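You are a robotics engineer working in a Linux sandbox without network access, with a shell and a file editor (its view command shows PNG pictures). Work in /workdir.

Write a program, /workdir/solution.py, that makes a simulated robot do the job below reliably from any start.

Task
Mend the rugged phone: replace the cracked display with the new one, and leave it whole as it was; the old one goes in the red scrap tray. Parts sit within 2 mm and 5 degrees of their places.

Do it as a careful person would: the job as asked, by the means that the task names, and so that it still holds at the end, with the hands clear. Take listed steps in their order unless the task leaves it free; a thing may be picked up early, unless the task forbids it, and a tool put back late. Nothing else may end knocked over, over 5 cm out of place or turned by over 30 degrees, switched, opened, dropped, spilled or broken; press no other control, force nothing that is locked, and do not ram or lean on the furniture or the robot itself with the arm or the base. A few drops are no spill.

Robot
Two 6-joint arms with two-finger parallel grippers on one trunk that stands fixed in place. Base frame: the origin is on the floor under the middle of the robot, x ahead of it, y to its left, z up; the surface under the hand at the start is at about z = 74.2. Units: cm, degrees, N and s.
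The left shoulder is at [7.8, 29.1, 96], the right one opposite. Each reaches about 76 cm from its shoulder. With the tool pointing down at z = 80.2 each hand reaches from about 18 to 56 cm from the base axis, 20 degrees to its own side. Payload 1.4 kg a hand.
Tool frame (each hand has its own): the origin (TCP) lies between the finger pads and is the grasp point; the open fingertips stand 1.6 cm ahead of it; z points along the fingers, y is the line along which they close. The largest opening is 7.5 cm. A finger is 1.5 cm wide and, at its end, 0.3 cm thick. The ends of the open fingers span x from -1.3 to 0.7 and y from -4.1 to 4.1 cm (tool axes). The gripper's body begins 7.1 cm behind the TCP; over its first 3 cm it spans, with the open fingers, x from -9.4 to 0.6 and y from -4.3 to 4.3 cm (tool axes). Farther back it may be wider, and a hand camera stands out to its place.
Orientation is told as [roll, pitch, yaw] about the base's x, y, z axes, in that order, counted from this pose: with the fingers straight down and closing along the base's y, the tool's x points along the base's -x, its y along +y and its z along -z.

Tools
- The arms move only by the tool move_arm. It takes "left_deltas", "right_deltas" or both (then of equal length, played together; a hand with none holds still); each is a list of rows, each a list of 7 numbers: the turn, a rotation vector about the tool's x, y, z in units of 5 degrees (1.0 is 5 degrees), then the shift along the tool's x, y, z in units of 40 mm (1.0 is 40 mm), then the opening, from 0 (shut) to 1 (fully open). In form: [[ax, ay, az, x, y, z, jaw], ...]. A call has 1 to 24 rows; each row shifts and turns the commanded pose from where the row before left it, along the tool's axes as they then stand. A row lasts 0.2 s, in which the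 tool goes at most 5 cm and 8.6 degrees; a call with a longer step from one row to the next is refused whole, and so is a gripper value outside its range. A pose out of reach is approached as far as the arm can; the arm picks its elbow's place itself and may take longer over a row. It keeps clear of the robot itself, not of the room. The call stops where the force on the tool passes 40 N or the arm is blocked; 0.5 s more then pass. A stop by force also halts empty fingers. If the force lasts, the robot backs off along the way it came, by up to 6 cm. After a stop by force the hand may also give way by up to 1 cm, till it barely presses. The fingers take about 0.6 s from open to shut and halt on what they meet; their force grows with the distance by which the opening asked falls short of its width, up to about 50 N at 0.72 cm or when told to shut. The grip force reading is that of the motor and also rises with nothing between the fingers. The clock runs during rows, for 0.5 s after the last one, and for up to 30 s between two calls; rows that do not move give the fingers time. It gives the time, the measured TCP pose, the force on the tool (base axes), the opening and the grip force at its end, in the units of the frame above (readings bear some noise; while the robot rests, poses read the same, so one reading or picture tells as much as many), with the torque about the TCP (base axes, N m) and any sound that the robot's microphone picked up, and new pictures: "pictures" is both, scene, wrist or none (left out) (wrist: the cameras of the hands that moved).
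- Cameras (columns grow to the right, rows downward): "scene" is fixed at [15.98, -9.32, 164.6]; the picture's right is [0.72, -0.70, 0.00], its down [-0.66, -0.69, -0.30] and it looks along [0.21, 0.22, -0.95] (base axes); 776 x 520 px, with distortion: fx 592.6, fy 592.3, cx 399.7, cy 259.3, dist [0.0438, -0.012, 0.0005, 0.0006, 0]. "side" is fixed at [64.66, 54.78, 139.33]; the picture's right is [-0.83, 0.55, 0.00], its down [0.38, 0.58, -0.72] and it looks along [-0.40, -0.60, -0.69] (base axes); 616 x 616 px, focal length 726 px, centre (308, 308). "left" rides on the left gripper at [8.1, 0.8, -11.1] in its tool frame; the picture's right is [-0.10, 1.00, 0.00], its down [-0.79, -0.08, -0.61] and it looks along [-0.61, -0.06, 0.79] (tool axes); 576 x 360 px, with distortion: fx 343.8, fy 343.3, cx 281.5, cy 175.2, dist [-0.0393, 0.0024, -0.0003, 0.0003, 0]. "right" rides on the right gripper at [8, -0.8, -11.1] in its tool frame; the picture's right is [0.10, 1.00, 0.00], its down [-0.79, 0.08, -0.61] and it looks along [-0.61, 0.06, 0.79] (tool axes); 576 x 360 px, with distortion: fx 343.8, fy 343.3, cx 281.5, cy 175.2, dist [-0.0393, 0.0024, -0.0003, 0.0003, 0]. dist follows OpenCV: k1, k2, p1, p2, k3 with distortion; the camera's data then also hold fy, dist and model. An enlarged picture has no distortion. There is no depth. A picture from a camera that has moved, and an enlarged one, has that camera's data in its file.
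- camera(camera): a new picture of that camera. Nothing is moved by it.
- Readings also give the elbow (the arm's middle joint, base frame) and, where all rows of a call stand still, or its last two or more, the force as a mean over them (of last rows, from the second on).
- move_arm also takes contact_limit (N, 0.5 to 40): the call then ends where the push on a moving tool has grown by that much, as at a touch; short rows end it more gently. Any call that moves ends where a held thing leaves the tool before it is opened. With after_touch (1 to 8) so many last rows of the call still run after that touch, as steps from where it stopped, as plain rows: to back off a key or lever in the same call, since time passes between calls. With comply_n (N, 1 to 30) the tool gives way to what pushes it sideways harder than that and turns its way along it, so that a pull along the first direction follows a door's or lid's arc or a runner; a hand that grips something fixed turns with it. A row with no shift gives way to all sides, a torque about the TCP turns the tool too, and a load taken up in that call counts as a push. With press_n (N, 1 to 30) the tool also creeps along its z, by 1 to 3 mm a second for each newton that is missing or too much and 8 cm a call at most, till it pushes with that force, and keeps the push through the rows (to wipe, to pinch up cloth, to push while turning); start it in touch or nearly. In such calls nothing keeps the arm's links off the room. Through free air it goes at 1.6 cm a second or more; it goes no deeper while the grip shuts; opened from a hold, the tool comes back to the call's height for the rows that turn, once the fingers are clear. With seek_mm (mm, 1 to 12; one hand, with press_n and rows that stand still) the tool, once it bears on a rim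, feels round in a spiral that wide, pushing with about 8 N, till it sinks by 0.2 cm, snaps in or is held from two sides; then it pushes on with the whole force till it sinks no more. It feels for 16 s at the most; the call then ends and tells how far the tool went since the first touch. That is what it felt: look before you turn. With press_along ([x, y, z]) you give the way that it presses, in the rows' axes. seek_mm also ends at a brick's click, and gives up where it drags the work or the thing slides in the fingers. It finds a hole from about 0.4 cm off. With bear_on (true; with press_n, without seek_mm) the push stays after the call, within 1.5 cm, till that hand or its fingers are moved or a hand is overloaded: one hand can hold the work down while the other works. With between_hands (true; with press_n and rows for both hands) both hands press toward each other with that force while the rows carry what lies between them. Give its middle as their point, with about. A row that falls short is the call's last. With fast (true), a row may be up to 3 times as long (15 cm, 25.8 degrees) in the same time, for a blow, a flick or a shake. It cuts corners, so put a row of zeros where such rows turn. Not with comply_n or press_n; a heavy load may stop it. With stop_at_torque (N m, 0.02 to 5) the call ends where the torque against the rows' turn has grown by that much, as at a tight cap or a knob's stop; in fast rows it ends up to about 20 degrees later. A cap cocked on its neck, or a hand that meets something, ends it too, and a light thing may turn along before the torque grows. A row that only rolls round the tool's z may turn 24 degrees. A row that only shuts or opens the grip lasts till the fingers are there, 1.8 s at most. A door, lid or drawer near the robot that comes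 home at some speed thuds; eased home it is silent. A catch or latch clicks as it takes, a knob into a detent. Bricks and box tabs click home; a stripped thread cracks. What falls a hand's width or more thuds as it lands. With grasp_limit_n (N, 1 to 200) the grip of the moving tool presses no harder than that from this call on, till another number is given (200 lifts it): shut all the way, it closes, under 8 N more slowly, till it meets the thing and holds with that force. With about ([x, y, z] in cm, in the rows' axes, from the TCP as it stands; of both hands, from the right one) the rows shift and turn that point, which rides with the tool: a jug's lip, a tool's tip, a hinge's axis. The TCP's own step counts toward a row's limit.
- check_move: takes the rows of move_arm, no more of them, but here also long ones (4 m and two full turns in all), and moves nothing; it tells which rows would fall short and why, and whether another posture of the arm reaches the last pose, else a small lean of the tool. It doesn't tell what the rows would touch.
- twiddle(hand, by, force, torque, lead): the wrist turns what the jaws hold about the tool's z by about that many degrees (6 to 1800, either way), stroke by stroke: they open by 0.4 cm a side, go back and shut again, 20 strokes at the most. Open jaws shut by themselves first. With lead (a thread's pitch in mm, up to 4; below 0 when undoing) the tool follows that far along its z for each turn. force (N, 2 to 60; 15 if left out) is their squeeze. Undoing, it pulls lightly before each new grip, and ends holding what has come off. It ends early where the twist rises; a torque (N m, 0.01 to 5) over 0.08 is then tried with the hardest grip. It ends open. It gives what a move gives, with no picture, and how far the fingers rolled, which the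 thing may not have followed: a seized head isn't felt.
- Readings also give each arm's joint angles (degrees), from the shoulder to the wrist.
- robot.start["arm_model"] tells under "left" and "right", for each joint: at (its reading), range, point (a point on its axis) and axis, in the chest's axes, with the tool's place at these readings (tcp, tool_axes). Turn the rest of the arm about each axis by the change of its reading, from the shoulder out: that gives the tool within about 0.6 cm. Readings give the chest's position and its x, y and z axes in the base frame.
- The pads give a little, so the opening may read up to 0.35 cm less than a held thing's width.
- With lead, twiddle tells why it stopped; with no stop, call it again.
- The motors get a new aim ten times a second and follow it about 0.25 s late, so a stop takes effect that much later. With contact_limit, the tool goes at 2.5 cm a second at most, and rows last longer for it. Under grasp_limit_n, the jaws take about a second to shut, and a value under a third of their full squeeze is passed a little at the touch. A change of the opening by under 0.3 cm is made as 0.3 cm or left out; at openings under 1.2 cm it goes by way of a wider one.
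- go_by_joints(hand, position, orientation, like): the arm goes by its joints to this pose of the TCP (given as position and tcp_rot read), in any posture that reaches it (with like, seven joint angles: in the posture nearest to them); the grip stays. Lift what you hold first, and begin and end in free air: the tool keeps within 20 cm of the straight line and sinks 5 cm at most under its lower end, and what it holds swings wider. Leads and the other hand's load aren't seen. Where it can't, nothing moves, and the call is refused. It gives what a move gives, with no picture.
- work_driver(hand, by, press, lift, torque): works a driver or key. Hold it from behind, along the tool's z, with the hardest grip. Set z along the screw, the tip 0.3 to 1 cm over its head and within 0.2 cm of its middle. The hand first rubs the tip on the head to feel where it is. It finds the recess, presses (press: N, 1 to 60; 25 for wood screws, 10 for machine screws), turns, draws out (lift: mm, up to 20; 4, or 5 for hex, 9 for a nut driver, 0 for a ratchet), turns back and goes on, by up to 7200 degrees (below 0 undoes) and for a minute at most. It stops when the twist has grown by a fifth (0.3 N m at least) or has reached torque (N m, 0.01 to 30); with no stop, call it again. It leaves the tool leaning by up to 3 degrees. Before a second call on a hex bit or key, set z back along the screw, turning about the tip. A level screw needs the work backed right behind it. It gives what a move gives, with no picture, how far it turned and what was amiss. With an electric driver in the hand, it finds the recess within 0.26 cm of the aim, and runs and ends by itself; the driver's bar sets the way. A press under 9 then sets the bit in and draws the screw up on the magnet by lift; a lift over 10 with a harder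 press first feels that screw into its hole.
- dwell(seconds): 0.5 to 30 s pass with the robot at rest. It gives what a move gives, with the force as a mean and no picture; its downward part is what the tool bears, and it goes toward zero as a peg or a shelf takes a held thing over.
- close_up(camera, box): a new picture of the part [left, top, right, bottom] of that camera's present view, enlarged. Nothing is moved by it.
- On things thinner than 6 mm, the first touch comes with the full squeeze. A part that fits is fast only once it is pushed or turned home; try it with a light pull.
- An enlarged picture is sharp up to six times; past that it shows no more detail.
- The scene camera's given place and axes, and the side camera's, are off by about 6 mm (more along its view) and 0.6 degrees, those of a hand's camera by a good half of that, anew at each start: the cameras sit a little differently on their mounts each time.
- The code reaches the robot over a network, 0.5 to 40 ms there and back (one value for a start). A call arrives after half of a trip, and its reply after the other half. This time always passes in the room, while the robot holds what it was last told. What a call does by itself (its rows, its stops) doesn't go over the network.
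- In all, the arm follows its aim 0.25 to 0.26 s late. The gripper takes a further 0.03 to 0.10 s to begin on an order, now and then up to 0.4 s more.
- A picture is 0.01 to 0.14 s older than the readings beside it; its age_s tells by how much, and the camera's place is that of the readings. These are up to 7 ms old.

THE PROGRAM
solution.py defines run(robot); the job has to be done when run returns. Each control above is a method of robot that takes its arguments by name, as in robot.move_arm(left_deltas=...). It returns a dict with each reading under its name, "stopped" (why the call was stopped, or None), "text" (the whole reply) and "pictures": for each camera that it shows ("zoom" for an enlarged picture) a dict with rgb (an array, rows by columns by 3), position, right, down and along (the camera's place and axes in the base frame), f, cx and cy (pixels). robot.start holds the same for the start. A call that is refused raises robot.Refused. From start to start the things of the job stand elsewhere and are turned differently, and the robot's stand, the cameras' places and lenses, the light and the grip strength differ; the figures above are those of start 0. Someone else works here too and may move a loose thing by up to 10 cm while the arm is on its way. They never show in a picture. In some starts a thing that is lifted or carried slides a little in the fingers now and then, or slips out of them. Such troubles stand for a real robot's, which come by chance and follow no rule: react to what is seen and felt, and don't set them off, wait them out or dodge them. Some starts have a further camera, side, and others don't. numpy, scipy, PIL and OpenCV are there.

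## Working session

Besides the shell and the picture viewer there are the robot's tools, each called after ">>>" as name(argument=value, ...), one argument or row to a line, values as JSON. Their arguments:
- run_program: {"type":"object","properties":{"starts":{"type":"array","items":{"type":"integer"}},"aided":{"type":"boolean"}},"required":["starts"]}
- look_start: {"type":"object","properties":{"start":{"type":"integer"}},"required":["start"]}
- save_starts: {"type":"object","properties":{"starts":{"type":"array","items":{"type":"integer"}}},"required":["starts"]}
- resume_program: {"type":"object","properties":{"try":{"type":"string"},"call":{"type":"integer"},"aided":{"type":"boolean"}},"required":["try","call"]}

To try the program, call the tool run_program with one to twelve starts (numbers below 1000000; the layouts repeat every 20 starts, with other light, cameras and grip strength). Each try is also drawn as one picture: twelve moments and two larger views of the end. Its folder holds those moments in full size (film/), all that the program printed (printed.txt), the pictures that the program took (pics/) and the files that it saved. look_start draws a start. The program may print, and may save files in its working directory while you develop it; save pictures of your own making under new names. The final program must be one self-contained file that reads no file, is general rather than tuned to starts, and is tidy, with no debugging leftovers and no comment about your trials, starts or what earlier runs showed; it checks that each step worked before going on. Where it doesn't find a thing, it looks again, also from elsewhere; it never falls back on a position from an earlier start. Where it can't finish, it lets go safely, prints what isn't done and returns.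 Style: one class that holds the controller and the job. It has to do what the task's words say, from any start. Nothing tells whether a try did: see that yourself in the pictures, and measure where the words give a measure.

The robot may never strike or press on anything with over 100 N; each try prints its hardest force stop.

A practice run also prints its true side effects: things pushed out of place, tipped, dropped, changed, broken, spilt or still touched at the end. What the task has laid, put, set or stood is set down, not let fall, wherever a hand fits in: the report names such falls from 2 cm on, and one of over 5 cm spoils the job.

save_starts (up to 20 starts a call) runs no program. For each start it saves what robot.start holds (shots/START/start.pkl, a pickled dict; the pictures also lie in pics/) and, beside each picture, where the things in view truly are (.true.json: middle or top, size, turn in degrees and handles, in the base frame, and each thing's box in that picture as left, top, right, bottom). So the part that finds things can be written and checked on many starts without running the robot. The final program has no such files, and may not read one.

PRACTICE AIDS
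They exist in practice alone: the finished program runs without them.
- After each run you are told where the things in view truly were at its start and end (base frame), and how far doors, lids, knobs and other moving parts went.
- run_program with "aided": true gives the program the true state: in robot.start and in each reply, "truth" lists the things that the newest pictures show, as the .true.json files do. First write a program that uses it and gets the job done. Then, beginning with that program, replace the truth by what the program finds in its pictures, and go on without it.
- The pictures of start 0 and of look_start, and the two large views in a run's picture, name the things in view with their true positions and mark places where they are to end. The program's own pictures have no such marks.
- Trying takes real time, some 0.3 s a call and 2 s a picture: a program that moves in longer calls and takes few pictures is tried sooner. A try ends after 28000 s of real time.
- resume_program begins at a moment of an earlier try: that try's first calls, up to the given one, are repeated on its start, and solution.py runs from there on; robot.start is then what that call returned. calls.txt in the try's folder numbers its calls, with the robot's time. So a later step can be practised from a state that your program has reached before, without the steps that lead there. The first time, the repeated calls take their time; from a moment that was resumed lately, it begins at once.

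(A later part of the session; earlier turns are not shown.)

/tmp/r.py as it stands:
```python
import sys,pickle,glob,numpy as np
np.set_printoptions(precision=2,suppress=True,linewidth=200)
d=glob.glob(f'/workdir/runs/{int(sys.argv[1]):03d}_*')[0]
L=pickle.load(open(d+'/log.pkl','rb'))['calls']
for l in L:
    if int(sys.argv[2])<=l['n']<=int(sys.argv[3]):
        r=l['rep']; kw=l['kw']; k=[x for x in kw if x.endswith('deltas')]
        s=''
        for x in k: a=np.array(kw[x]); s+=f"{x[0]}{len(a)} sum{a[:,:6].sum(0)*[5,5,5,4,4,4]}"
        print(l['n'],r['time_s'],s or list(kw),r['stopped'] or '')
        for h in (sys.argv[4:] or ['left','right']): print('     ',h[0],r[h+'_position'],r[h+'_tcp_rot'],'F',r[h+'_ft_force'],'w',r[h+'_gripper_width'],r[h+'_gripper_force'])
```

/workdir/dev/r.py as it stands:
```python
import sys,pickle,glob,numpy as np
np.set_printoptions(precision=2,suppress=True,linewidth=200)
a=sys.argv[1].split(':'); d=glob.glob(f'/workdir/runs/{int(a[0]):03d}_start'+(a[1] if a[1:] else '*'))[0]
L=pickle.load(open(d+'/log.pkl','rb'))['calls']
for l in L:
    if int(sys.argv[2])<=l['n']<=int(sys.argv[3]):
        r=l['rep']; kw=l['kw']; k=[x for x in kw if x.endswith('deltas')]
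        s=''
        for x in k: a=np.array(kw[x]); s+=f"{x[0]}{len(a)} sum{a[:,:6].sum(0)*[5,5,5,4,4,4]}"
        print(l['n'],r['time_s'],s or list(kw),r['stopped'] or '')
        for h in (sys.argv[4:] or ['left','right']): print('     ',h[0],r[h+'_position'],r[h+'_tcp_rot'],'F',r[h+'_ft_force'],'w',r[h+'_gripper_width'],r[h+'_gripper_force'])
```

```bash
cd /workdir; cat dev/p2.py | sed -n 420,800p
```

```text
            ways |= (np.abs(GRID - middle) < ([7, 6] if share else [9, 9.5])).all(-1)
        for yaw in (heading(phone), -60):
            axes = turn(z=yaw)
            footprint = (np.abs((GRID[:101, :101] - GRID[50, 50]) @ axes[:2, :2]) < half).all(-1)
            fits = share_of(bare & (self.ground(points + 1.5 * margin * axes[:, 0], .6) < BENCH + 1.5)) > .9999
            places, crowding = points[::3, ::3][fits], share_of(ways)[fits]
            order = np.argsort(np.linalg.norm(places[:, :2] - near, axis=1) + 30 * np.sqrt(np.abs(crowding)))
            rooms += [flat(*place, yaw) for place in places[order]]
        return rooms + [self.spot[name]] if name in self.spot else rooms

    def find_room(self, hand, name, near, usable):
        """The nearest usable room, a tight one if need be; looks over more of the mat while there is none."""
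        for _ in itertools.chain([None], self.vantages(hand, near)):
            for T in self.rooms(name, near, 1) + self.rooms(name, near, .4):
                if usable(T):
                    return T
        raise RuntimeError('there is no room on the mat')

    def strength(self, q):
        """The hardest push on the phone that the soft right arm can give in this posture."""
        T = forward(self.arm['right'], q)
        give = np.linalg.norm(gap(pushing(self.arm['right'], q, 10 * downward(T)), T)[:3])
        return min(MOST_PUSH, 10 * MOST_GIVE / give)

    def plan_pull(self, name):
        """A grasp on a snap fit and a way in for the holding hand, with room between the hands and force to spare."""
        def merit(choice, along):
            grasp, way = grasp_pose(name, choice[0], along), holding_way(body, *choice[1:])
            holder, worker = [extents(T, shut) for T in way], extents(part @ grasp, gripping)
            room = min(clearance(holder[2][6:], others) - .3, clearance(holder[2], pulled) + .8,
                       clearance(holder[0], base) - 2.2)
            apart = min(clearance(extent, worker) - spare for extent, spare in zip(holder, (1.2, 0, 0)))
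            value = min(apart, 2.2) + min(apart - 1, 0) + min(room, 1.5) + 2 * min(room - .7, 0)
            if min(apart, room) < 0:
                return value - 20
            q, bend = self.posture('right', way[2]), min(self.bend('left', T @ grasp) for T in places)
            if q is None or not bend:
                return value - 10
            leeway = min(q[2] - 38, np.abs(q[:, None] - self.arm['right']['range']).min(), 18)
            spare = self.strength(q) - holding_force(PARTS[name]['seat'][0, 3] + along, choice[1])
            return value + (.35 + .1 * self.attempt) * min(spare, 1.5) + .08 * leeway + .05 * min(bend, 52)

        body, part = self.where('body'), self.where(name)
        places = [part] + [self.where(each) for each in ['reserve'] if name == 'bezel' and each in self.things]
        shut, gripping = hand_pieces('right', 0), hand_pieces('left', width_of(name))
        pulled = extents(part, [np.r_[piece, piece + [0, 0, .7]] for piece in pieces_of(name)])
        others = np.concatenate([extents(body, SURROUNDINGS)] + [extents(self.where(each), box_of(each)) for each in self.things])
        base, plans, rng = extents(np.eye(4), ROBOT_BASE), [], np.random.default_rng(self.attempt)
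        for enough in (6.5, 5.5, 3):
            for along, spin in itertools.product(PARTS[name]['pull_at'], ((-115, -45), (45, 115))):
                result = differential_evolution(lambda choice: -merit(choice, along), PULL_CHOICES + [spin], maxiter=28,
                                                popsize=7, polish=False, seed=rng)
                grasp, way = grasp_pose(name, result.x[0], along), holding_way(body, *result.x[1:])
                if self.can_go(left=[self.as_read('left', part @ grasp)] * 4, right=[self.aim['right']] + way):
                    plans.append((-result.fun, grasp, way))
            if plans and max(plan[0] for plan in plans) > enough:
                return max(plans, key=lambda plan: plan[0])[1:]
        raise RuntimeError(f'there is no way to hold the phone down beside the {name}')

    # ------------------------------------------------------------ looking

    def picture(self, camera, box=None):
        if box:
            view = make_view(self.robot.close_up(camera=camera, box=box)['pictures']['zoom'])
        else:
            view = make_view(self.robot.camera(camera=camera)['pictures'][camera])
        if camera in HOME:
            self.in_camera.setdefault(camera, inv(view['pose']) @ self.reading(camera))
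        return dict(view, camera=camera)

    def scene(self, view):
        """All known things as a scene whose root is a picture's camera."""
        scene, camera = {name: dict(thing) for name, thing in self.things.items()}, view['camera']
        for hand in HOME:
            scene[hand] = dict(on='bench', pose=self.tool(hand), shape=hand_shape(hand, self.opening(hand), .6))
        if camera not in HOME:
            return dict(scene, bench=dict(on='camera', pose=inv(view['pose'])))
        scene[camera] = dict(on='camera', pose=self.in_camera[camera], shape=hand_shape(camera, self.opening(camera), .15))
        return dict(scene, slack=dict(on=camera, pose=np.eye(4)), bench=dict(on='slack', pose=inv(self.tool(camera))))

    def match(self, view, names, spreads, search=0, least=.6):
        """Track these things in a picture; if enough of their edges match, keep the result and give their share."""
        scene, hand = self.scene(view), view['camera']
        for name in {*self.on(hand), *self.astray} - set(names):
            scene[name]['shape'] = [dict(solid, material=FINGER) for solid in scene[name]['shape']]
        share = track(view, scene, names, spreads, search)
        if share < least:
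            return 0
        if 'slack' in spreads:
            truly, read = inv(scene['slack']['pose'] @ scene['bench']['pose']), self.reckoned(hand)
            self.bias[hand] = (truly[:3, 3] - read[:3, 3], read[:3, :3].T @ truly[:3, :3])
        for name in set(spreads) & set(self.things):
            self.things[name]['pose'] = scene[name]['pose']
        return share

    def locate(self, view, names, spread, search=0, least=.6):
        """Match a thing, with what it carries, in any of its looks; a stray part also in any way that it may lie."""
        name = names[0]
        thing, results = self.things[name], []
        looks = sorted(THINGS[name]['looks'], key=lambda shape: shape is not thing['shape'])
        starts = [thing['pose']] + (self.resting(name) if search and name in self.astray else [])
        for start, shape in itertools.product(starts, looks):
            self.things[name] = dict(thing, pose=start, shape=shape)
            results.append((self.match(view, names, {name: spread}, search, least), self.things[name]))
            if results[-1][0] > (.85 if name in self.astray else 0):
                break
        share, self.things[name] = max(results, key=lambda result: result[0])
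        return share

    def match_phone(self, view, search=0, loose=None):
        """Correct a hand's bias by the phone; the left hand also follows the body's play in the fixture."""
        spreads = dict(slack=np.array([1, 1, 1, 3, 3, 3]) * (.22 + .7 * search ** .5))
        if view['camera'] == 'left':
            spreads['body'] = [.02, .02, 1e-3, 1e-2, 1e-2, .15]
        if loose:
            spreads[loose] = PARTS[loose].get('sway', (.1, .1, .05, .5, .5, 1))
        found = self.match(view, ['fixture', 'body'] + self.on('body'), spreads, search)
        play = np.array([.1, .1, 0, 0, 0, .8])
        self.things['body']['pose'] = twist(np.clip(gap(self.things['body']['pose'], np.eye(4)), -play, play))
        return found

    def see_phone(self, hand, box, search=0, loose=None):
        view = self.picture(hand, box)
        if not (self.match_phone(view, search, loose) or self.match_phone(view, search + 1.8, loose)):
            raise RuntimeError(f'the phone does not look as expected to the {hand} hand')
        return view

    def see(self, hand, name, search=0):
        """Correct a thing's pose by a close picture; says whether it is there."""
        box = THINGS[name].get('view', LONG_VIEW)
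        if self.things[name]['on'] == 'body':
            view = self.see_phone(hand, box, search, None if name in self.snapped else name)
            return (self.locate(view, [name], STILL, least=.4)
                    or self.locate(view, [name], [.5, .5, .3, 4, 4, 8], 1.2, .7))
        view, tilt = self.picture(hand, box), .3 if THINGS[name]['size'][0] < 1 else 1.
        if name in self.astray:
            tilt = 10 if search else 4
            self.match_phone(view, search)
        spread = [1, 1, .5, tilt, tilt, 5] if search else [.2, .2, .15, tilt / 2, tilt / 2, 1.5]
        return self.locate(view, [name], spread, search)

    def map_mat(self, view):
        """Note where a picture shows bare mat. The arms may hide it from the scene camera."""
        tone, known = overhead(view, self.scene(view), BENCH)
        mat = cv2.medianBlur((resemblance(tone, SHADE) > .4).astype(np.uint8), 7) > 0
        self.free = np.where(~grown(known != MAT, .6) & (mat | (view['camera'] in HOME)), mat, self.free)

    def vantages(self, hand, near):
        """Wide pictures of the bench from one place after another, beginning with those best for this point."""
        side = 1 if hand == 'left' else -1
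        places = [pose([x, side * y, 90], DOWN) for x in (25, 35) for y in (-5, 9, 23, 37)]
        places.sort(key=lambda T: np.linalg.norm(T[:2, 3] + [5, 0] - near))
        for T in [None] + [T for T in places if self.bend(hand, T)]:
            if T is None:
                for each in HOME:
                    self.go_home(each)
            else:
                self.travel(hand, T)
            view = self.picture('scene' if T is None else hand)
            self.map_mat(view)
            yield view

    def seek(self, hand, name, foot=0):
        """Search the bench for a thing whose foot is about so high, with what it carries."""
        last = self.where(name)
        names = [name] + self.on(name) + [part for base in self.on(name) for part in self.on(base)]
        length, width, height = THINGS[name]['size']
        twins = [each for each in self.things if each != name and THINGS[each]['looks'] is THINGS[name]['looks']]
        self.put(name, 'bench', np.eye(4))
        template = from_above({each: self.things[each] for each in names}, np.hypot(length, width) + 1.5)
        self.put(name, 'bench', last)
        for view in self.vantages(hand, last[:2, 3]):
            others = {key: node for key, node in self.scene(view).items() if key not in names}
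            places = best_places(template, *overhead(view, others, BENCH + foot + .8 * height))
            for x, y, yaw in places + [(*last[:2, 3], heading(last))] * (name in self.astray):
                self.put(name, 'bench', flat(x, y, BENCH + foot, yaw))
                if self.confirm(view, names) and all(
                        np.linalg.norm(gap(self.where(name), self.where(twin))[:2]) > 1.5 for twin in twins):
                    return
            self.put(name, 'bench', last)
        raise RuntimeError(f'the {name} is nowhere to be seen')

    def confirm(self, view, names):
        """Check a thing's supposed place in an enlarged picture, and refine it."""
        def along_sight(T, height):
            return pose(eye + (T[:3, 3] - eye) * (height - eye[2]) / (T[2, 3] - eye[2]), T[:3, :3])

        name, guess = names[0], self.where(names[0])
        length, width, height = THINGS[name]['size']
        uv = pixels(view, apply(placed(self.scene(view), name), corners(span(length + 2), span(width + 2), (0, height))))
        half = np.minimum(np.array([1.6, 1]) * (np.ptp(uv, axis=0) / [3.2, 2]).max(), view['size'] / 2)
        middle = np.clip(uv.mean(0), half, view['size'] - half)
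        view = self.picture(view['camera'], [int(v) for v in (*middle - half, *middle + half)])
        eye, tilt = inv(placed(self.scene(view), 'bench'))[:3, 3], 2
        if name in self.astray:
            tilt = 6
            self.put(name, 'bench', along_sight(guess, self.resting(name)[0][2, 3]))
            self.put(name, 'bench', self.resting(name)[0])
        if not self.locate(view, names, [1, 1, 1, tilt, tilt, 8], 1.5):
            return False
        T = self.where(name)
        if name in self.astray:
            self.things[name]['pose'] = along_sight(T, self.lowered(name, along_sight(T, guess[2, 3]))[2, 3])
        else:
            self.put(name, 'bench', along_sight(flat(*T[:3, 3], heading(T)), guess[2, 3]))
        return True

    def calibrate(self, hand):
        """Find the fingers in the hand's own camera, over bare mat."""
        def above(T):
            return T @ pose([-3, 0, 4.6], DOWN)

        near = self.where('fixture')[:2, 3] + [-8 + 4 * self.attempt, 12 if hand == 'left' else -11]
        self.travel(hand, above(self.find_room(hand, 'grey bumper', near, lambda T: self.bend(hand, above(T)))))
        self.grip(hand, 5.3)
        view = self.picture(hand, CLOSE_VIEW)
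        scene = {hand: dict(on='camera', pose=inv(view['pose']) @ self.reading(hand))}
        priors = {hand: (scene[hand]['pose'], np.array([.5, .5, .5, .3, .3, .3]))}
        points, tangents = finger_outline(self.opening(hand))
        for reach in (40, 12, 7, 4, 3):
            S = project_edges(view, scene[hand]['pose'], points, tangents)
            S.update(name=np.full(len(points), hand), a=np.full(len(points), FINGER), b=np.full(len(points), MAT))
            if reach > 12:
                shifts = [find_shifts(view, chosen(S, side * points[:, 1] > 0), np.eye(3), 1.1)[0] for side in (1, -1)]
                seen, quality = pixels(view, S['at'] + np.repeat(shifts, len(points) // 2, 0)), np.ones(len(points))
            else:
                seen, quality = find_edges(view, S, reach)
            miss = adjust(view, scene, priors, S, seen, 2 * quality, min(8, max(1, reach / 3)))
        if ((quality > .2) & (np.abs(miss) < 1.3)).mean() < .75:
            raise RuntimeError(f'the {hand} fingers do not show clearly')
        self.in_camera[hand] = scene[hand]['pose']

    # ------------------------------------------------------------ taking and laying down

    def holds(self, hand, name):
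        return -.5 < self.opening(hand) - width_of(name) < .15

    def grasp(self, hand, name, grasp):
        """Bring the open fingers down beside a part, steering by its picture, and shut them on it.
        They go higher where they meet something wider, and lower where they meet nothing."""
        def over(height):
            return self.where(name) @ rise(height) @ grasp

        part, stray = PARTS[name], name in self.astray
        opening = width_of(name) + .6 if stray else part['opening']
        self.grip(hand, opening)
        self.travel(hand, over(part['size'][2] + 2))
        self.expect(hand, name, 2)
        self.glide(hand, over(part['size'][2] + .6), step=.7)
        self.expect(hand, name, .6)
        room = self.finger_room(name, over(0)) if stray else 0
        height = -np.clip(room, part['tips'] - part['size'][2] + .2, part['tips'] - .05) * stray
        if room + height > -.15:
            self.settle(hand, over(part['size'][2] + .3), ROUGH, 6)
            self.glide(hand, over(height + .03), step=.3)
        for again in range(5) if room + height > -.15 else ():
            self.settle(hand, over(height), [.12, .12, .06, 1, 1, 1.5], 6)
            self.expect(hand, name)
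            self.settle(hand, over(height), [.25, .2, .06, 2, 2, 3], 8)
            self.relax(hand)
            if not again and not self.within(hand, over(height), [.3, .3, .12, 3, 3, 4]):
                continue
            self.grip(hand, width_of(name) - 1.1)
            if self.holds(hand, name):
                if self.things[name]['on'] == 'bench' and not stray:
                    self.spot[name] = self.where(name)
                x, _, z, roll, pitch, _ = gap(grasp @ inv(self.tool(hand)) @ self.where(name), np.eye(4))
                self.put(name, hand, self.tool(hand) @ inv(grasp) @ twist(np.array([x, 0, z, roll, pitch, 0])))
                return
            height += .08 if self.opening(hand) > width_of(name) else -.15
            self.grip(hand, opening)
        if stray:
            self.drag(hand, name)
        raise RuntimeError(f'the fingers did not get hold of the {name}')

    def drag(self, hand, name):
        """Draw a stray part toward lower ground, under the shut fingertips."""
        T, (length, width, height) = self.where(name), PARTS[name]['size']
        around = apply(T, underside([corners(span(length), span(width + 1.5), [0])]))
        shifts = [turn(z=bearing)[:, 0] * 3 for bearing in range(0, 360, 15)]
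        shift = min(shifts, key=lambda shift: (self.ground(around + shift, 0, but=name) ** 2).sum())
        top = apply(T, [PARTS[name].get('drag_at', 0), 0, height])
        touch = max((pose(top, turn(y=-lean) @ DOWN) @ rise(-1.6) for lean in (0, 15, 30)),
                    key=lambda T: min(self.bend(hand, T), 50))
        self.lift(hand, 3)
        self.grip(hand, 0)
        self.travel(hand, rise(1.5) @ touch)
        self.glide(hand, rise(-2) @ touch, pose(1.5 * shift) @ rise(-2.8) @ touch, step=.4)
        self.relax(hand)
        self.lift(hand, 4)

    def expect(self, hand, name, search=0):
        """Make sure that a thing is about where it was; if not, have the step begin anew."""
        if self.see(hand, name, search):
            return
        if name == 'tray':
            self.seek(hand, name)
        elif name not in self.snapped:
            self.lose(name)
        raise RuntimeError(f'the {name} was not where it had been')

    def lose(self, name):
        T = self.where(name)
        self.put(name, 'bench', self.lowered(name, flat(*T[:3, 3], heading(T))))
        self.astray.add(name)

    def take(self, hand, name, destination):
        """Pick up a loose part with a grasp that also suits its destination; a stray one where there is room."""
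        if self.things[name]['on'] == hand:
            return
        T, stray = self.where(name), name in self.astray
        alongs = [None] + [0, -2, 2, -4, 4] * (stray and PARTS[name]['size'][0] > 4)
        options = [(merit + 100 * min(self.finger_room(name, T @ grasp), 0) * stray - 2 * rank, grasp)
                   for rank, along in enumerate(alongs) for grasp, merit in self.grasps(hand, name, T, destination, along=along)
                   if merit]
        for _, grasp in sorted(options, key=lambda option: -option[0]):
            if self.can_reach(hand, T @ grasp):
                self.grasp(hand, name, grasp)
                return self.lift(hand, 1.3, .4)
        if self.things[name]['on'] == 'bench':
            self.astray.add(name)
        raise RuntimeError(f'the {name} is out of reach')

    def lay(self, hand, name, T):
        """Set the held part down at T, let go and see that it lies there."""
        goal = T @ inv(self.things[name]['pose'])
        self.travel(hand, rise(1.2) @ goal)
        self.glide(hand, rise(-.7) @ goal, step=.3)
        self.relax(hand)
        self.put(name, 'bench', flat(*self.where(name)[:2, 3], T[2, 3], heading(self.where(name))))
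        self.astray.discard(name)
        self.grip(hand, PARTS[name]['opening'])
        self.lift(hand, PARTS[name]['size'][2] + 2)
        self.expect(hand, name, 1.3)

    def park(self, hand, name, near, suits):
        """Lay the held part on the nearest free mat that suits."""
        def usable(T):
            bend = min(self.bend(hand, pose(shift) @ T @ held) for shift in ([0, 0, 0], [-1, 0, -1.5]))
            return bend > 42 and suits(T) and self.can_reach(hand, T @ held)

        held = inv(self.things[name]['pose'])
        for _ in range(4):
            T = self.find_room(hand, name, near, usable)
            self.travel(hand, rise(3) @ T @ held)
            self.map_mat(self.picture(hand))
            if any(np.allclose(T, room) for room in self.rooms(name, near, .1)):
                return self.lay(hand, name, T)
        raise RuntimeError(f'there is no room for the {name}')

    # ------------------------------------------------------------ snap fits

    def rehearse(self, way):
        """Learn the right hand's bias on its way in, before the left hand hides the phone from it."""
        self.grip('right', 0)
        self.way_out = way[:1]
        for T, step, search in zip(way, (3, 1.5), (6, 1.2)):
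            self.glide('right', T, step=step)
            self.see_phone('right', LONG_VIEW, search)
        self.stop_holding()

    def hold_down(self, way):
        """Press the phone into its fixture with the tips of the shut right hand."""
        back, over, touch = way
        self.way_out = [back]
        self.glide('right', back, step=3)
        self.set_aim('right', self.aim['right'])
        self.glide('right', over, step=1.5)
        self.settle('right', over, [.25, .25, .4, 2, 2, 2], 4)
        self.way_out = [self.tool('right'), back]
        self.glide('right', rise(-1.) @ touch, step=.5)
        q = self.joints('right')
        aims = [pushing(self.arm['right'], q, force * downward(touch)) for force in np.linspace(2, self.strength(q), 8)]
        while aims and not self.can_go(right=aims):
            aims.pop()
        if self.part in self.snapped:
            self.command('right', aims)

    def stop_holding(self):
        """Draw the right hand back; after a trouble by a way farther from the left arm."""
        if self.way_out:
```

```bash
cd /workdir; cat dev/p2.py | sed -n 800,1200p
```

```text
        if self.way_out:
            aside = pose([0, -min(self.attempt, 3), 0])
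            self.relax('right')
            self.glide('right', *[aside @ T for T in self.way_out], step=1.2)
            self.way_out = []
            self.glide('right', HOME['right'], step=3)
            self.set_aim('right', self.aim['right'])

    def pull_off(self, name):
        """Pull a snap fit off the phone, which the other hand holds down."""
        for hand in HOME:
            self.go_home(hand)
        grasp, way = self.plan_pull(name)
        self.rehearse(way)
        self.grasp('left', name, grasp)
        self.hold_down(way)
        start = self.tool('left')
        for height in (.7, 1.2, 1.8, 2.5, 3.5):
            if name in self.snapped and self.tool('left')[2, 3] < start[2, 3] + .6:
                self.glide('left', rise(height) @ start, step=.25)
        if name in self.snapped and not (self.tool('left')[2, 3] > start[2, 3] + .6 and self.phone_lies_flat()):
            self.glide('left', rise(-.2) @ start, step=.25)
            raise RuntimeError(f'the {name} did not come off')
        if name == 'bezel':     # it springs up and pivots in the fingers; the phone levels it again
            self.glide('left', rise(.4) @ start, step=.3)
        self.stop_holding()
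        self.glide('left', rise(2) @ start, step=.4)
        self.snapped.discard(name)
        self.see_fit(name, 1)

    def phone_lies_flat(self):
        view = self.see_phone('left', LONG_VIEW, .6)
        return self.match(view, ['body'] + self.on('body'), dict(body=STILL), least=.75)

    def press(self, name, most):
        """Push down harder and harder until the part snaps in."""
        q = self.joints('left')
        for force in range(8, most + 1, 4):
            if name not in self.snapped:
                self.command('left', [pushing(self.arm['left'], q, [0, 0, -force])] * 2)
        self.relax('left')

    def press_home(self, name):
        """Press on a snap fit that lies on its seat, with a fingertip on either side of its middle."""
        def over(height):
            return rise(height) @ self.seat(name) @ touch

        part = PARTS[name]
        grasp, _ = self.best_grasp('left', name, self.seat(name) @ pose([-part['along'], 0, 0]))
        touch = pose([-part['along'], 0, part['size'][2] - part['tips']]) @ grasp
        self.grip('left', 5.)
        self.travel('left', over(1.8))
        self.see_phone('left', LONG_VIEW, 1.2)
        self.glide('left', over(.7), step=.5)
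        self.settle('left', stepped(over(.1), self.slant('left') * .5), [.2, .07, .2, 1, 1, 1])
        self.lower('left', over(-.1)[2, 3])
        self.press(name, 32)
        self.lift('left', 2)

    # ------------------------------------------------------------ fitting

    def measure_hold(self, name):
        """See how the part sits in the left hand, over the bare place that it came from."""
        above = rise(1.3) @ self.spot[name] @ inv(self.things[name]['pose'])
        if np.linalg.norm(gap(above, self.tool('left'))[:3]) > 2:
            self.travel('left', above)
        self.put(name, 'left', self.where(name))
        self.felt = False
        view = self.picture('left', PARTS[name]['view'])
        if not (self.match(view, [name], {name: [.2, .05, .2, .3, .3, .3]}, .4, .65)
                or self.match(view, [name], {name: [.5, .1, .5, 1, 8, 1]}, 1.2)):
            raise RuntimeError(f'the {name} does not show clearly in the hand')

    def see_fit(self, name, search=0):
        """See the phone, and whether the part that is held over it has slid or even pivoted in the fingers."""
        view = self.see_phone('left', PARTS[name]['view'], search)
        self.things[name]['shape'] = PARTS[name]['looks'][PARTS[name].get('aloft', 0)]
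        kept, depth = self.match(view, [name], {name: STILL}, least=0), .02 if 'perch' in PARTS[name] else .4
        if any(self.match(view, [name], {name: [.4, .05, depth, .5, pivot, .5]}, .8, max(.75, kept + .2))
               for pivot, poor in ((.5, .75), (5, .55)) if kept < poor):
            self.felt = False

    def feel(self, name):
        """A picture tells little of how far off the held part is: rest it beside its seat, on the pegs or on a rail."""
        aside, height = PARTS[name]['perch']
        self.lower('left', self.align(name, (0, aside), FINE * [2, 1.5, 2, 2, 2, 2]) + height - .6)
        self.see_fit(name)
        eye, part = self.tool('left') @ inv(self.in_camera['left']), self.where(name)
        line = (part @ mark_of(name) - eye)[:3, 3]
        self.things[name]['pose'] = inv(self.tool('left')) @ pose(line * (height - self.off_seat(name)[2]) / line[2]) @ part
        self.felt = True

    def align(self, name, shift, tolerance=FINE):
        """Bring the held part to where lowering it by the shoulder will take it into its seat, shifted
        so. Gives the tool's height for the seated part."""
        def over(height):
            entering = rise(entry) @ self.seat(name) @ pose([*shift, 0]) @ inv(self.things[name]['pose'])
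            return stepped(entering, self.slant('left') * (height - entry))

        entry = PARTS[name]['entry']
        self.glide('left', over(entry + .55), step=.5)
        for _ in range(5):
            self.settle('left', over(entry + .45), tolerance)
            self.see_fit(name)
            if self.within('left', over(entry + .45), 1.4 * tolerance):
                break
        return over(0)[2, 3]

    def fit(self, name):
        """Bring the held part into its seat; where it rides on something, try a little aside."""
        part = PARTS[name]
        above = rise(part['entry'] + 1.2) @ self.seat(name) @ inv(self.things[name]['pose'])
        if not self.bend('left', above):
            raise RuntimeError(f'the {name} is askew in the fingers')
        self.travel('left', above)
        self.see_fit(name, 1.5)
        for steps in ((0, 0), (0, 0), (1, 0), (-1, 0), (0, -1), (0, 1), (2, 0), (-2, 0)):
            shift = np.multiply(steps, min(.07, .7 * part['play'][0])) + [part.get('lead', 0), 0]
            if (self.hook_on if 'bumper' in name else self.set_in)(name, shift):
                return
        self.misfits += 1
        raise RuntimeError(f'the {name} does not go into its seat')

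    def set_in(self, name, shift):
        """Lower a part until it or the fingers rest, and see whether it is in its seat."""
        if 'perch' in PARTS[name] and not self.felt:
            self.feel(name)
        self.lower('left', self.align(name, shift) - (.5 if name in BRACKETS else .3))
        self.see_fit(name)
        self.felt &= -.15 < self.off_seat(name)[2] < .48
        room = self.finger_room(name, self.seat(name) @ inv(self.things[name]['pose']))
        held_up = np.clip(-room, 0, .1) if 'display' in name else 0
        return self.sits(name, held_up) and (self.felt or 'perch' not in PARTS[name])

    def hook_on(self, name, shift):
        """Lower a bumper just beyond the phone's end, draw it against that end and press it on."""
        end = np.sign(PARTS[name]['seat'][0, 3])
        self.grip('left', width_of(name) - 1.1, 50)
        self.lower('left', self.align(name, shift + [.15 * end, 0]) + .6)
        for height in (.35, -.1):
            self.glide('left', self.seat(name) @ pose([-.2 * end, 0, height]) @ inv(self.things[name]['pose']), step=.2)
        self.press(name, 28)
        return name in self.snapped

    def sits(self, name, held_up=0):
        x, y, z, _, _, yaw = self.off_seat(name)
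        return ([abs(x), abs(y), z - held_up, abs(yaw)] < np.multiply(PARTS[name]['play'], 1 + self.misfits / 5)).all()

    def hover(self, name, along=None):
        """Bring the left hand to where it has a good view of a part's seat."""
        self.travel('left', rise(2.2) @ self.seat(name) @ self.best_grasp('left', name, self.seat(name), along=along)[0])

    def seen_seated(self, name, search=.8):
        """See whether a part sits; the display at both ends, as it looks much the same with one of them lifted."""
        self.expect('left', name, search)
        if 'display' in name and self.sits(name):
            self.hover(name, 5)
            self.expect('left', name, search)
        return self.sits(name) and (name not in BRACKETS or self.pegs_show(name))

    def pegs_show(self, name):
        """A bracket that leans on the pegs has much the same outline as one that sits, but dark holes."""
        view, patch = self.picture('left', CLOSE_VIEW), underside([corners(span(.1), span(.1), [.39])], .04)
        points = apply(placed(self.scene(view), name), patch + np.array([[[0, y, 0]] for y in (0, 1.59, -1.59)]))
        top, *holes = read_at(view['rgb'], pixels(view, points)).min(-1).mean(1)
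        return min(holes) > .26 * top

    def check_seat(self, name):
        if not self.seen_seated(name):
            self.misfits += 1
            raise RuntimeError(f'the {name} does not sit in its seat')

    def still_sits(self, name):
        if name not in self.on('body'):
            return False
        self.grip('left', PARTS[name]['opening'])
        self.hover(name)
        return self.seen_seated(name, 1.5)

    # ------------------------------------------------------------ the job's steps

    def find_phone(self):
        self.put('fixture', 'bench', flat(42, 8, BENCH, 0))
        self.put('body', 'fixture', self.where('fixture'))
        for name in list(PARTS)[:-1]:
            self.put(name, 'body', self.seat(name))
        self.seek('left', 'fixture')

    def find_others(self):
        phone = self.where('fixture')
        self.put('tray', 'bench', phone @ pose([0, -20, 0]))
        self.seek('right', 'tray')
        self.put('new display', 'bench', phone @ pose([0, 15, 0]))
        self.seek('left', 'new display', 1.1)
        self.spot['new display'] = self.where('new display')
        self.put('rest', 'bench', rise(-1.1) @ self.where('new display'))

    def get_bearings(self, hand):
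        display = self.where('cracked display')
        self.travel(hand, rise(6) @ display @ self.best_grasp(hand, 'cracked display', display)[0])
        self.see_phone(hand, LONG_VIEW, 5)

    def get_ready(self, hand):
        self.calibrate(hand)
        if hand == 'left':
            self.get_bearings(hand)
        else:
            self.go_home(hand)

    def turn_to(self, name):
        """Begin work on a part. If it has strayed, find it; it may have fallen just about into its seat."""
        self.part = name
        if not self.on('right'):
            self.go_home('right')
        if name in self.astray and self.things[name]['on'] == 'bench':
            self.seek('left' if self.where(name)[1, 3] > 0 else 'right', name, 1)
            if (np.abs(self.off_seat(name)) < [.5, .5, .6, 5, 5, 4]).all():
                self.put(name, 'body', self.where(name))
                self.astray.discard(name)

    def parking(self, name):
        """Where a part that is to go back on had best wait, and a test of whether it can be fetched from a place."""
        least = min(48, self.best_grasp('left', name, self.seat(name))[1] - 2)
        near = apply(self.where('fixture'), [PARTS[name]['seat'][0, 3] / 2, 11, 0])[:2]
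        return near, lambda T: self.best_grasp('left', name, T, pose([-2, 0, 0]) @ T, self.seat(name))[1] > least

    def keep_room(self):
        grasp, _ = self.plan_pull('bezel')
        near, suits = self.parking('bezel')
        room = self.find_room('left', 'bezel', near, lambda T: suits(T) and self.bend('left', T @ grasp) > 45)
        self.put('reserve', 'bench', room)

    def remove(self, name):
        """Take a part off the phone, or from wherever it has strayed, and lay it on the mat."""
        self.turn_to(name)
        if name in self.snapped:
            self.pull_off(name)
        elif self.things[name]['on'] == 'bench' and name not in self.astray:
            return
        self.set_aside(name)

    def set_aside(self, name):
        self.take('left', name, self.where(name))
        if name == 'bezel':
            self.things.pop('reserve', None)
        self.park('left', name, *self.parking(name))

    def scrap(self, name):
        """Lay the old display in the tray; if no hand reaches both, pass it on by way of the mat."""
        def in_tray():
            return self.where('tray') @ rise(.4)

        def merit(hand, *places):
            return self.best_grasp(hand, name, *places)[1]

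        self.turn_to(name)
        for _ in range(3):
            outline = np.abs(apply(inv(in_tray()) @ self.where(name), box_of(name)[0]))
            if self.things[name]['on'] == 'bench' and (outline < [7.9, 5.4, 1.2]).all():
                return self.go_home('right')
            hand, other = sorted(HOME, reverse=True, key=lambda hand: (
                name in self.on(hand), merit(hand, self.where(name), in_tray()), merit(hand, self.where(name))))
            self.go_home(other)
            if hand == 'right' and self.bias[hand] is NO_BIAS and self.things[name]['on'] == 'body':
                self.get_bearings(hand)
            self.take(hand, name, in_tray() if merit(hand, self.where(name), in_tray()) else self.where(name))
            held = inv(self.things[name]['pose'])
            if self.bend(hand, rise(4) @ in_tray() @ held):
                self.travel(hand, rise(3.2) @ in_tray() @ held)
                self.expect(hand, 'tray', 2.5)
                self.lay(hand, name, in_tray())
            else:
                self.park(hand, name, (32, 0), lambda T: merit(other, T, in_tray()))
        raise RuntimeError('the tray is out of reach')

    def mount(self, name):
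        """Put a part on the phone. After a trouble with the bezel, see to the brackets under it first."""
        self.turn_to(name)
        recheck = name == 'bezel' and self.attempt and name not in self.snapped
        if recheck and name in self.on('body') or name in self.astray or name in self.on('left'):
            self.set_aside(name)
        for bracket in BRACKETS if recheck else ():
            if not self.still_sits(bracket):
                self.mount(bracket)
                self.part = name
        if name not in SNAP_FITS and self.still_sits(name):
            return
        if name in BRACKETS and name in self.on('body'):      # it may lean; the mat levels it
            self.set_aside(name)
        if name not in self.snapped:
            self.take('left', name, self.seat(name))
            self.measure_hold(name)
            self.fit(name)
            self.relax('left')
            self.put(name, 'body', self.seat(name))
            self.grip('left', PARTS[name]['opening'])
            self.lift('left', 2)
        if name in SNAP_FITS and name not in self.snapped:
            self.check_seat(name)
            self.press_home(name)
        if name in self.snapped:
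            self.put(name, 'body', self.seat(name))
        elif name in SNAP_FITS:
            raise RuntimeError(f'the {name} did not snap in')
        self.check_seat(name)

    def recover(self):
        """After a trouble: note what was lost from the fingers, and get the hands into free air."""
        for hand in HOME:
            for name in self.on(hand):
                if name in self.snapped:
                    self.put(name, 'body', self.seat(name))
                    self.grip(hand, PARTS[name]['opening'])
                elif not self.holds(hand, name):
                    self.lose(name)
        self.stop_holding()
        for hand in HOME:
            self.relax(hand)
            low = BENCH + 9 - self.tool(hand)[2, 3]
            if low > 0 and not self.on(hand):
                self.lift(hand, low)

    def persist(self, step, *arguments):
        """Do a step, trying again after troubles; says whether it got done."""
        self.misfits = 0
        for self.attempt in range(9):
            try:
                if self.attempt:
                    self.recover()
                step(*arguments)
                return True
            except (RuntimeError, self.robot.Refused) as trouble:
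                print(f'Trouble: {trouble}.')
        return False

    def withdraw(self):
        """Lay down whatever is held, if need be where it came from, and clear the hands away."""
        self.recover()
        for hand in HOME:
            for name in self.on(hand):
                if name in self.spot or self.attempt > 1:
                    self.lay(hand, name, self.spot.get(name, self.seat(name)))
                else:
                    self.park(hand, name, self.where(name)[:2, 3], lambda T: True)
            self.go_home(hand)

    def steps(self):
        steps = [('find the phone', self.find_phone), ('find the tray and the new display', self.find_others)]
        steps += [(f'set up the {hand} camera', self.get_ready, hand) for hand in ('right', 'left')]
        steps += [('find room for the bezel', self.keep_room)]
        steps += [(f'take off the {name}', self.remove, name) for name in list(PARTS)[:-2]]
        steps += [('lay the cracked display in the tray', self.scrap, 'cracked display')]
        return steps + [(f'fit the {name}', self.mount, name) for name in list(PARTS)[::-1] if name != 'cracked display']

    def mend(self):
        steps = self.steps()
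        while steps and self.persist(*steps[0][1:]):
            steps.pop(0)
        self.persist(self.withdraw)
        print('Not done: ' + ', '.join(step[0] for step in steps) + '.' if steps else 'The phone is mended.')


def run(robot):
    Mender(robot).mend()
```

```bash
cd /workdir; awk -F'[][]' '$2>=548 && $2<=606' runs/061_start119/dev.txt | cut -c1-230; sed -n 560,578p runs/061_start119/calls.txt | cut -c1-300; python3 dev/r.py 61:119 560 576 left
```

```text
[549]    see l orange  s0.4 0.90 orang[ 0.24  0.01  0.03 -0.02 -0.02  0.04]
[549]   measure_hold orange bumper [0.28 0.01 2.36]
[553]    see l fixture s1.5 0.76 slack[ 0.31 -0.05  0.39  0.05 -0.53  0.25]
[553]    see l orange  s0 0.90
[557]    see l fixture s0 0.79 slack[ 0.06 -0.1  -0.04  0.19  0.19  0.25]
[557]    see l orange  s0 0.68
[557]    see l orange  s0.8 0.91 orang[-0.05 -0.07  0.03 -0.05 -0.09 -0.06]
[561]    see l fixture s0 0.79 slack[-0.01  0.05  0.09  0.02  0.09 -0.13]
[561]    see l orange  s0 0.91
[561]   align orange bumper [0.15 0.  ] -> [ 0.12 -0.03]
[562]   lower orange bumper [ 0.06  0.05  0.76 -0.13  0.35 -0.31]
[570] STOPPED stopped in row 2 (left hand): the arm was blocked; the commanded pose is now the measured one
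[572] TROUBLE in command stopped in row 2 (left hand): the arm was blocked; the commanded pose is now the measured one
[574] HEARD pop
[586]    see l orange  s1.3 0.96 orang[-0.2  -0.01 -0.09 -0.06 -0.12  1.92]
[586]   lay orange bumper [46.8 23.8 74.2  0.4] -> [46.5  23.87 74.11  2.31]
[590]    see l orange  s2 0.98 orang[-0.05  0.04 -0.03 -0.07 -0.06 -0.35]
[592]    see l orange  s0.6 0.98 orang[-0.07  0.12 -0.01 -0.05 -0.15  0.37]
[595]    see l orange  s0 0.91 orang[-0.05  0.    0.1   0.   -0.07  0.37]
[598]   grasp orange bumper w=6.34 lean 25 held [-0.06  0.    0.03 -0.07 -0.69  0.  ]
[600]    see l orange  s0.4 0.76 orang[-0.05  0.    0.07 -0.06 -0.06  0.03]
[600]   measure_hold orange bumper [0.6  0.   1.99]
[603]    see l fixture s1.5 0.63 slack[-0.26  0.15 -0.17  1.67  0.98 -0.73]
[603]    see l orange  s0 1.00
[606]    see l fixture s0 0.52 slack[-0.08  0.12 -0.09  0.22 -0.07 -0.6 ]
[606]    see l fixture s1.8 0.55 slack[-0.08  0.18 -0.2   0.53 -1.85 -1.25]
[606] TROUBLE in see_phone the phone does not look as expected to the left hand
560 640.5 s go_by_joints
561 640.5 s close_up
562 642.4 s move_arm
563 643.7 s move_arm
564 645.4 s move_arm
565 646.3 s move_arm
566 647.2 s move_arm
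567 648.1 s move_arm
568 649.0 s move_arm
569 650.0 s move_arm
570 651.4 s move_arm
571 652.1 s go_by_joints
572 652.8 s go_by_joints
573 653.5 s move_arm
574 654.2 s move_arm
575 654.9 s check_move
576 656.0 s move_arm
577 660.4 s move_arm
578 661.1 s go_by_joints
560 640.5 ['hand', 'position', 'orientation', 'like'] 
      l [49.08, 0.23, 79.81] [-1.3, -25.2, -2.1] F [0.7, -0.6, -0.8] w 6.5 56.6
562 642.4 l4 sum[-0.83  3.03  0.03  1.96  0.33  2.1 ] 
      l [48.82, 0.34, 78.99] [-0.6, -24.4, -2.5] F [-2.0, 1.5, 4.0] w 6.5 56.3
563 643.7 l4 sum[ 1.41 -4.09 -1.38 -1.53 -0.93 -2.5 ] 
      l [48.71, 0.17, 79.09] [-0.8, -25.0, -1.9] F [5.0, -3.4, 0.3] w 6.5 56.8
564 645.4 l6 sum[-1.62  3.71  1.23  2.57  1.    3.13] 
      l [48.84, 0.21, 78.86] [-0.8, -25.2, -1.8] F [-1.8, 0.7, 6.1] w 6.5 57.2
565 646.3 l2 sum[-2.01  4.34  0.91  1.94  1.1   0.15] 
      l [48.82, 0.33, 78.83] [-0.7, -25.0, -1.8] F [1.0, -0.2, 8.1] w 6.5 57.2
566 647.2 l2 sum[-1.53  3.08  0.77  1.81  0.73  1.06] 
      l [48.77, 0.34, 78.78] [-0.6, -24.9, -2.0] F [1.5, -0.9, 9.8] w 6.5 56.6
567 648.1 l2 sum[-1.53  3.08  0.75  1.77  0.71  1.07] 
      l [48.74, 0.34, 78.58] [-0.5, -25.0, -2.1] F [0.8, -0.1, 13.3] w 6.5 56.8
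568 649.0 l2 sum[-1.53  3.08  0.73  1.74  0.7   1.08] 
      l [48.77, 0.43, 78.24] [-0.3, -25.1, -2.1] F [1.9, -2.0, 14.7] w 6.5 56.4
569 650.0 l2 sum[-1.53  3.09  0.71  1.7   0.68  1.08] 
      l [48.84, 0.58, 77.71] [0.2, -25.3, -2.2] F [0.2, -1.0, 19.0] w 6.5 56.7
570 651.4 l2 sum[-1.53  3.09  0.69  1.66  0.66  1.09] stopped in row 2 (left hand): the arm was blocked; the commanded pose is now the measured one
      l [49.3, 0.28, 78.15] [-0.6, -26.4, -1.6] F [-0.1, -1.4, 3.9] w 6.5 56.6
571 652.1 ['hand', 'position', 'orientation', 'like'] 
      l [49.4, 0.24, 78.28] [-0.7, -26.6, -1.5] F [0.8, -0.5, 4.1] w 6.5 56.4
572 652.8 ['hand', 'position', 'orientation', 'like'] 
      l [49.4, 0.23, 78.3] [-0.7, -26.6, -1.5] F [0.3, 0.0, 3.7] w 6.5 57.2
573 653.5 l1 sum[ 0.24 -0.67 -0.25 -0.47 -0.16 -0.32] 
      l [49.5, 0.2, 78.35] [-0.8, -26.8, -1.4] F [-0.7, 0.1, -0.4] w 6.5 56.9
574 654.2 r1 sum[ 0.   -0.4   0.01 -0.09 -0.01 -0.13] 
      l [49.74, 0.09, 78.64] [-0.9, -27.6, -1.2] F [-1.0, 0.8, 0.3] w 6.5 56.7
576 656.0 l3 sum[ 1.47 -2.63  0.57 -2.39 -0.97 -3.3 ] 
      l [49.76, -0.13, 80.49] [-1.2, -27.9, -1.3] F [-0.4, 1.2, -1.9] w 6.5 56.6
```

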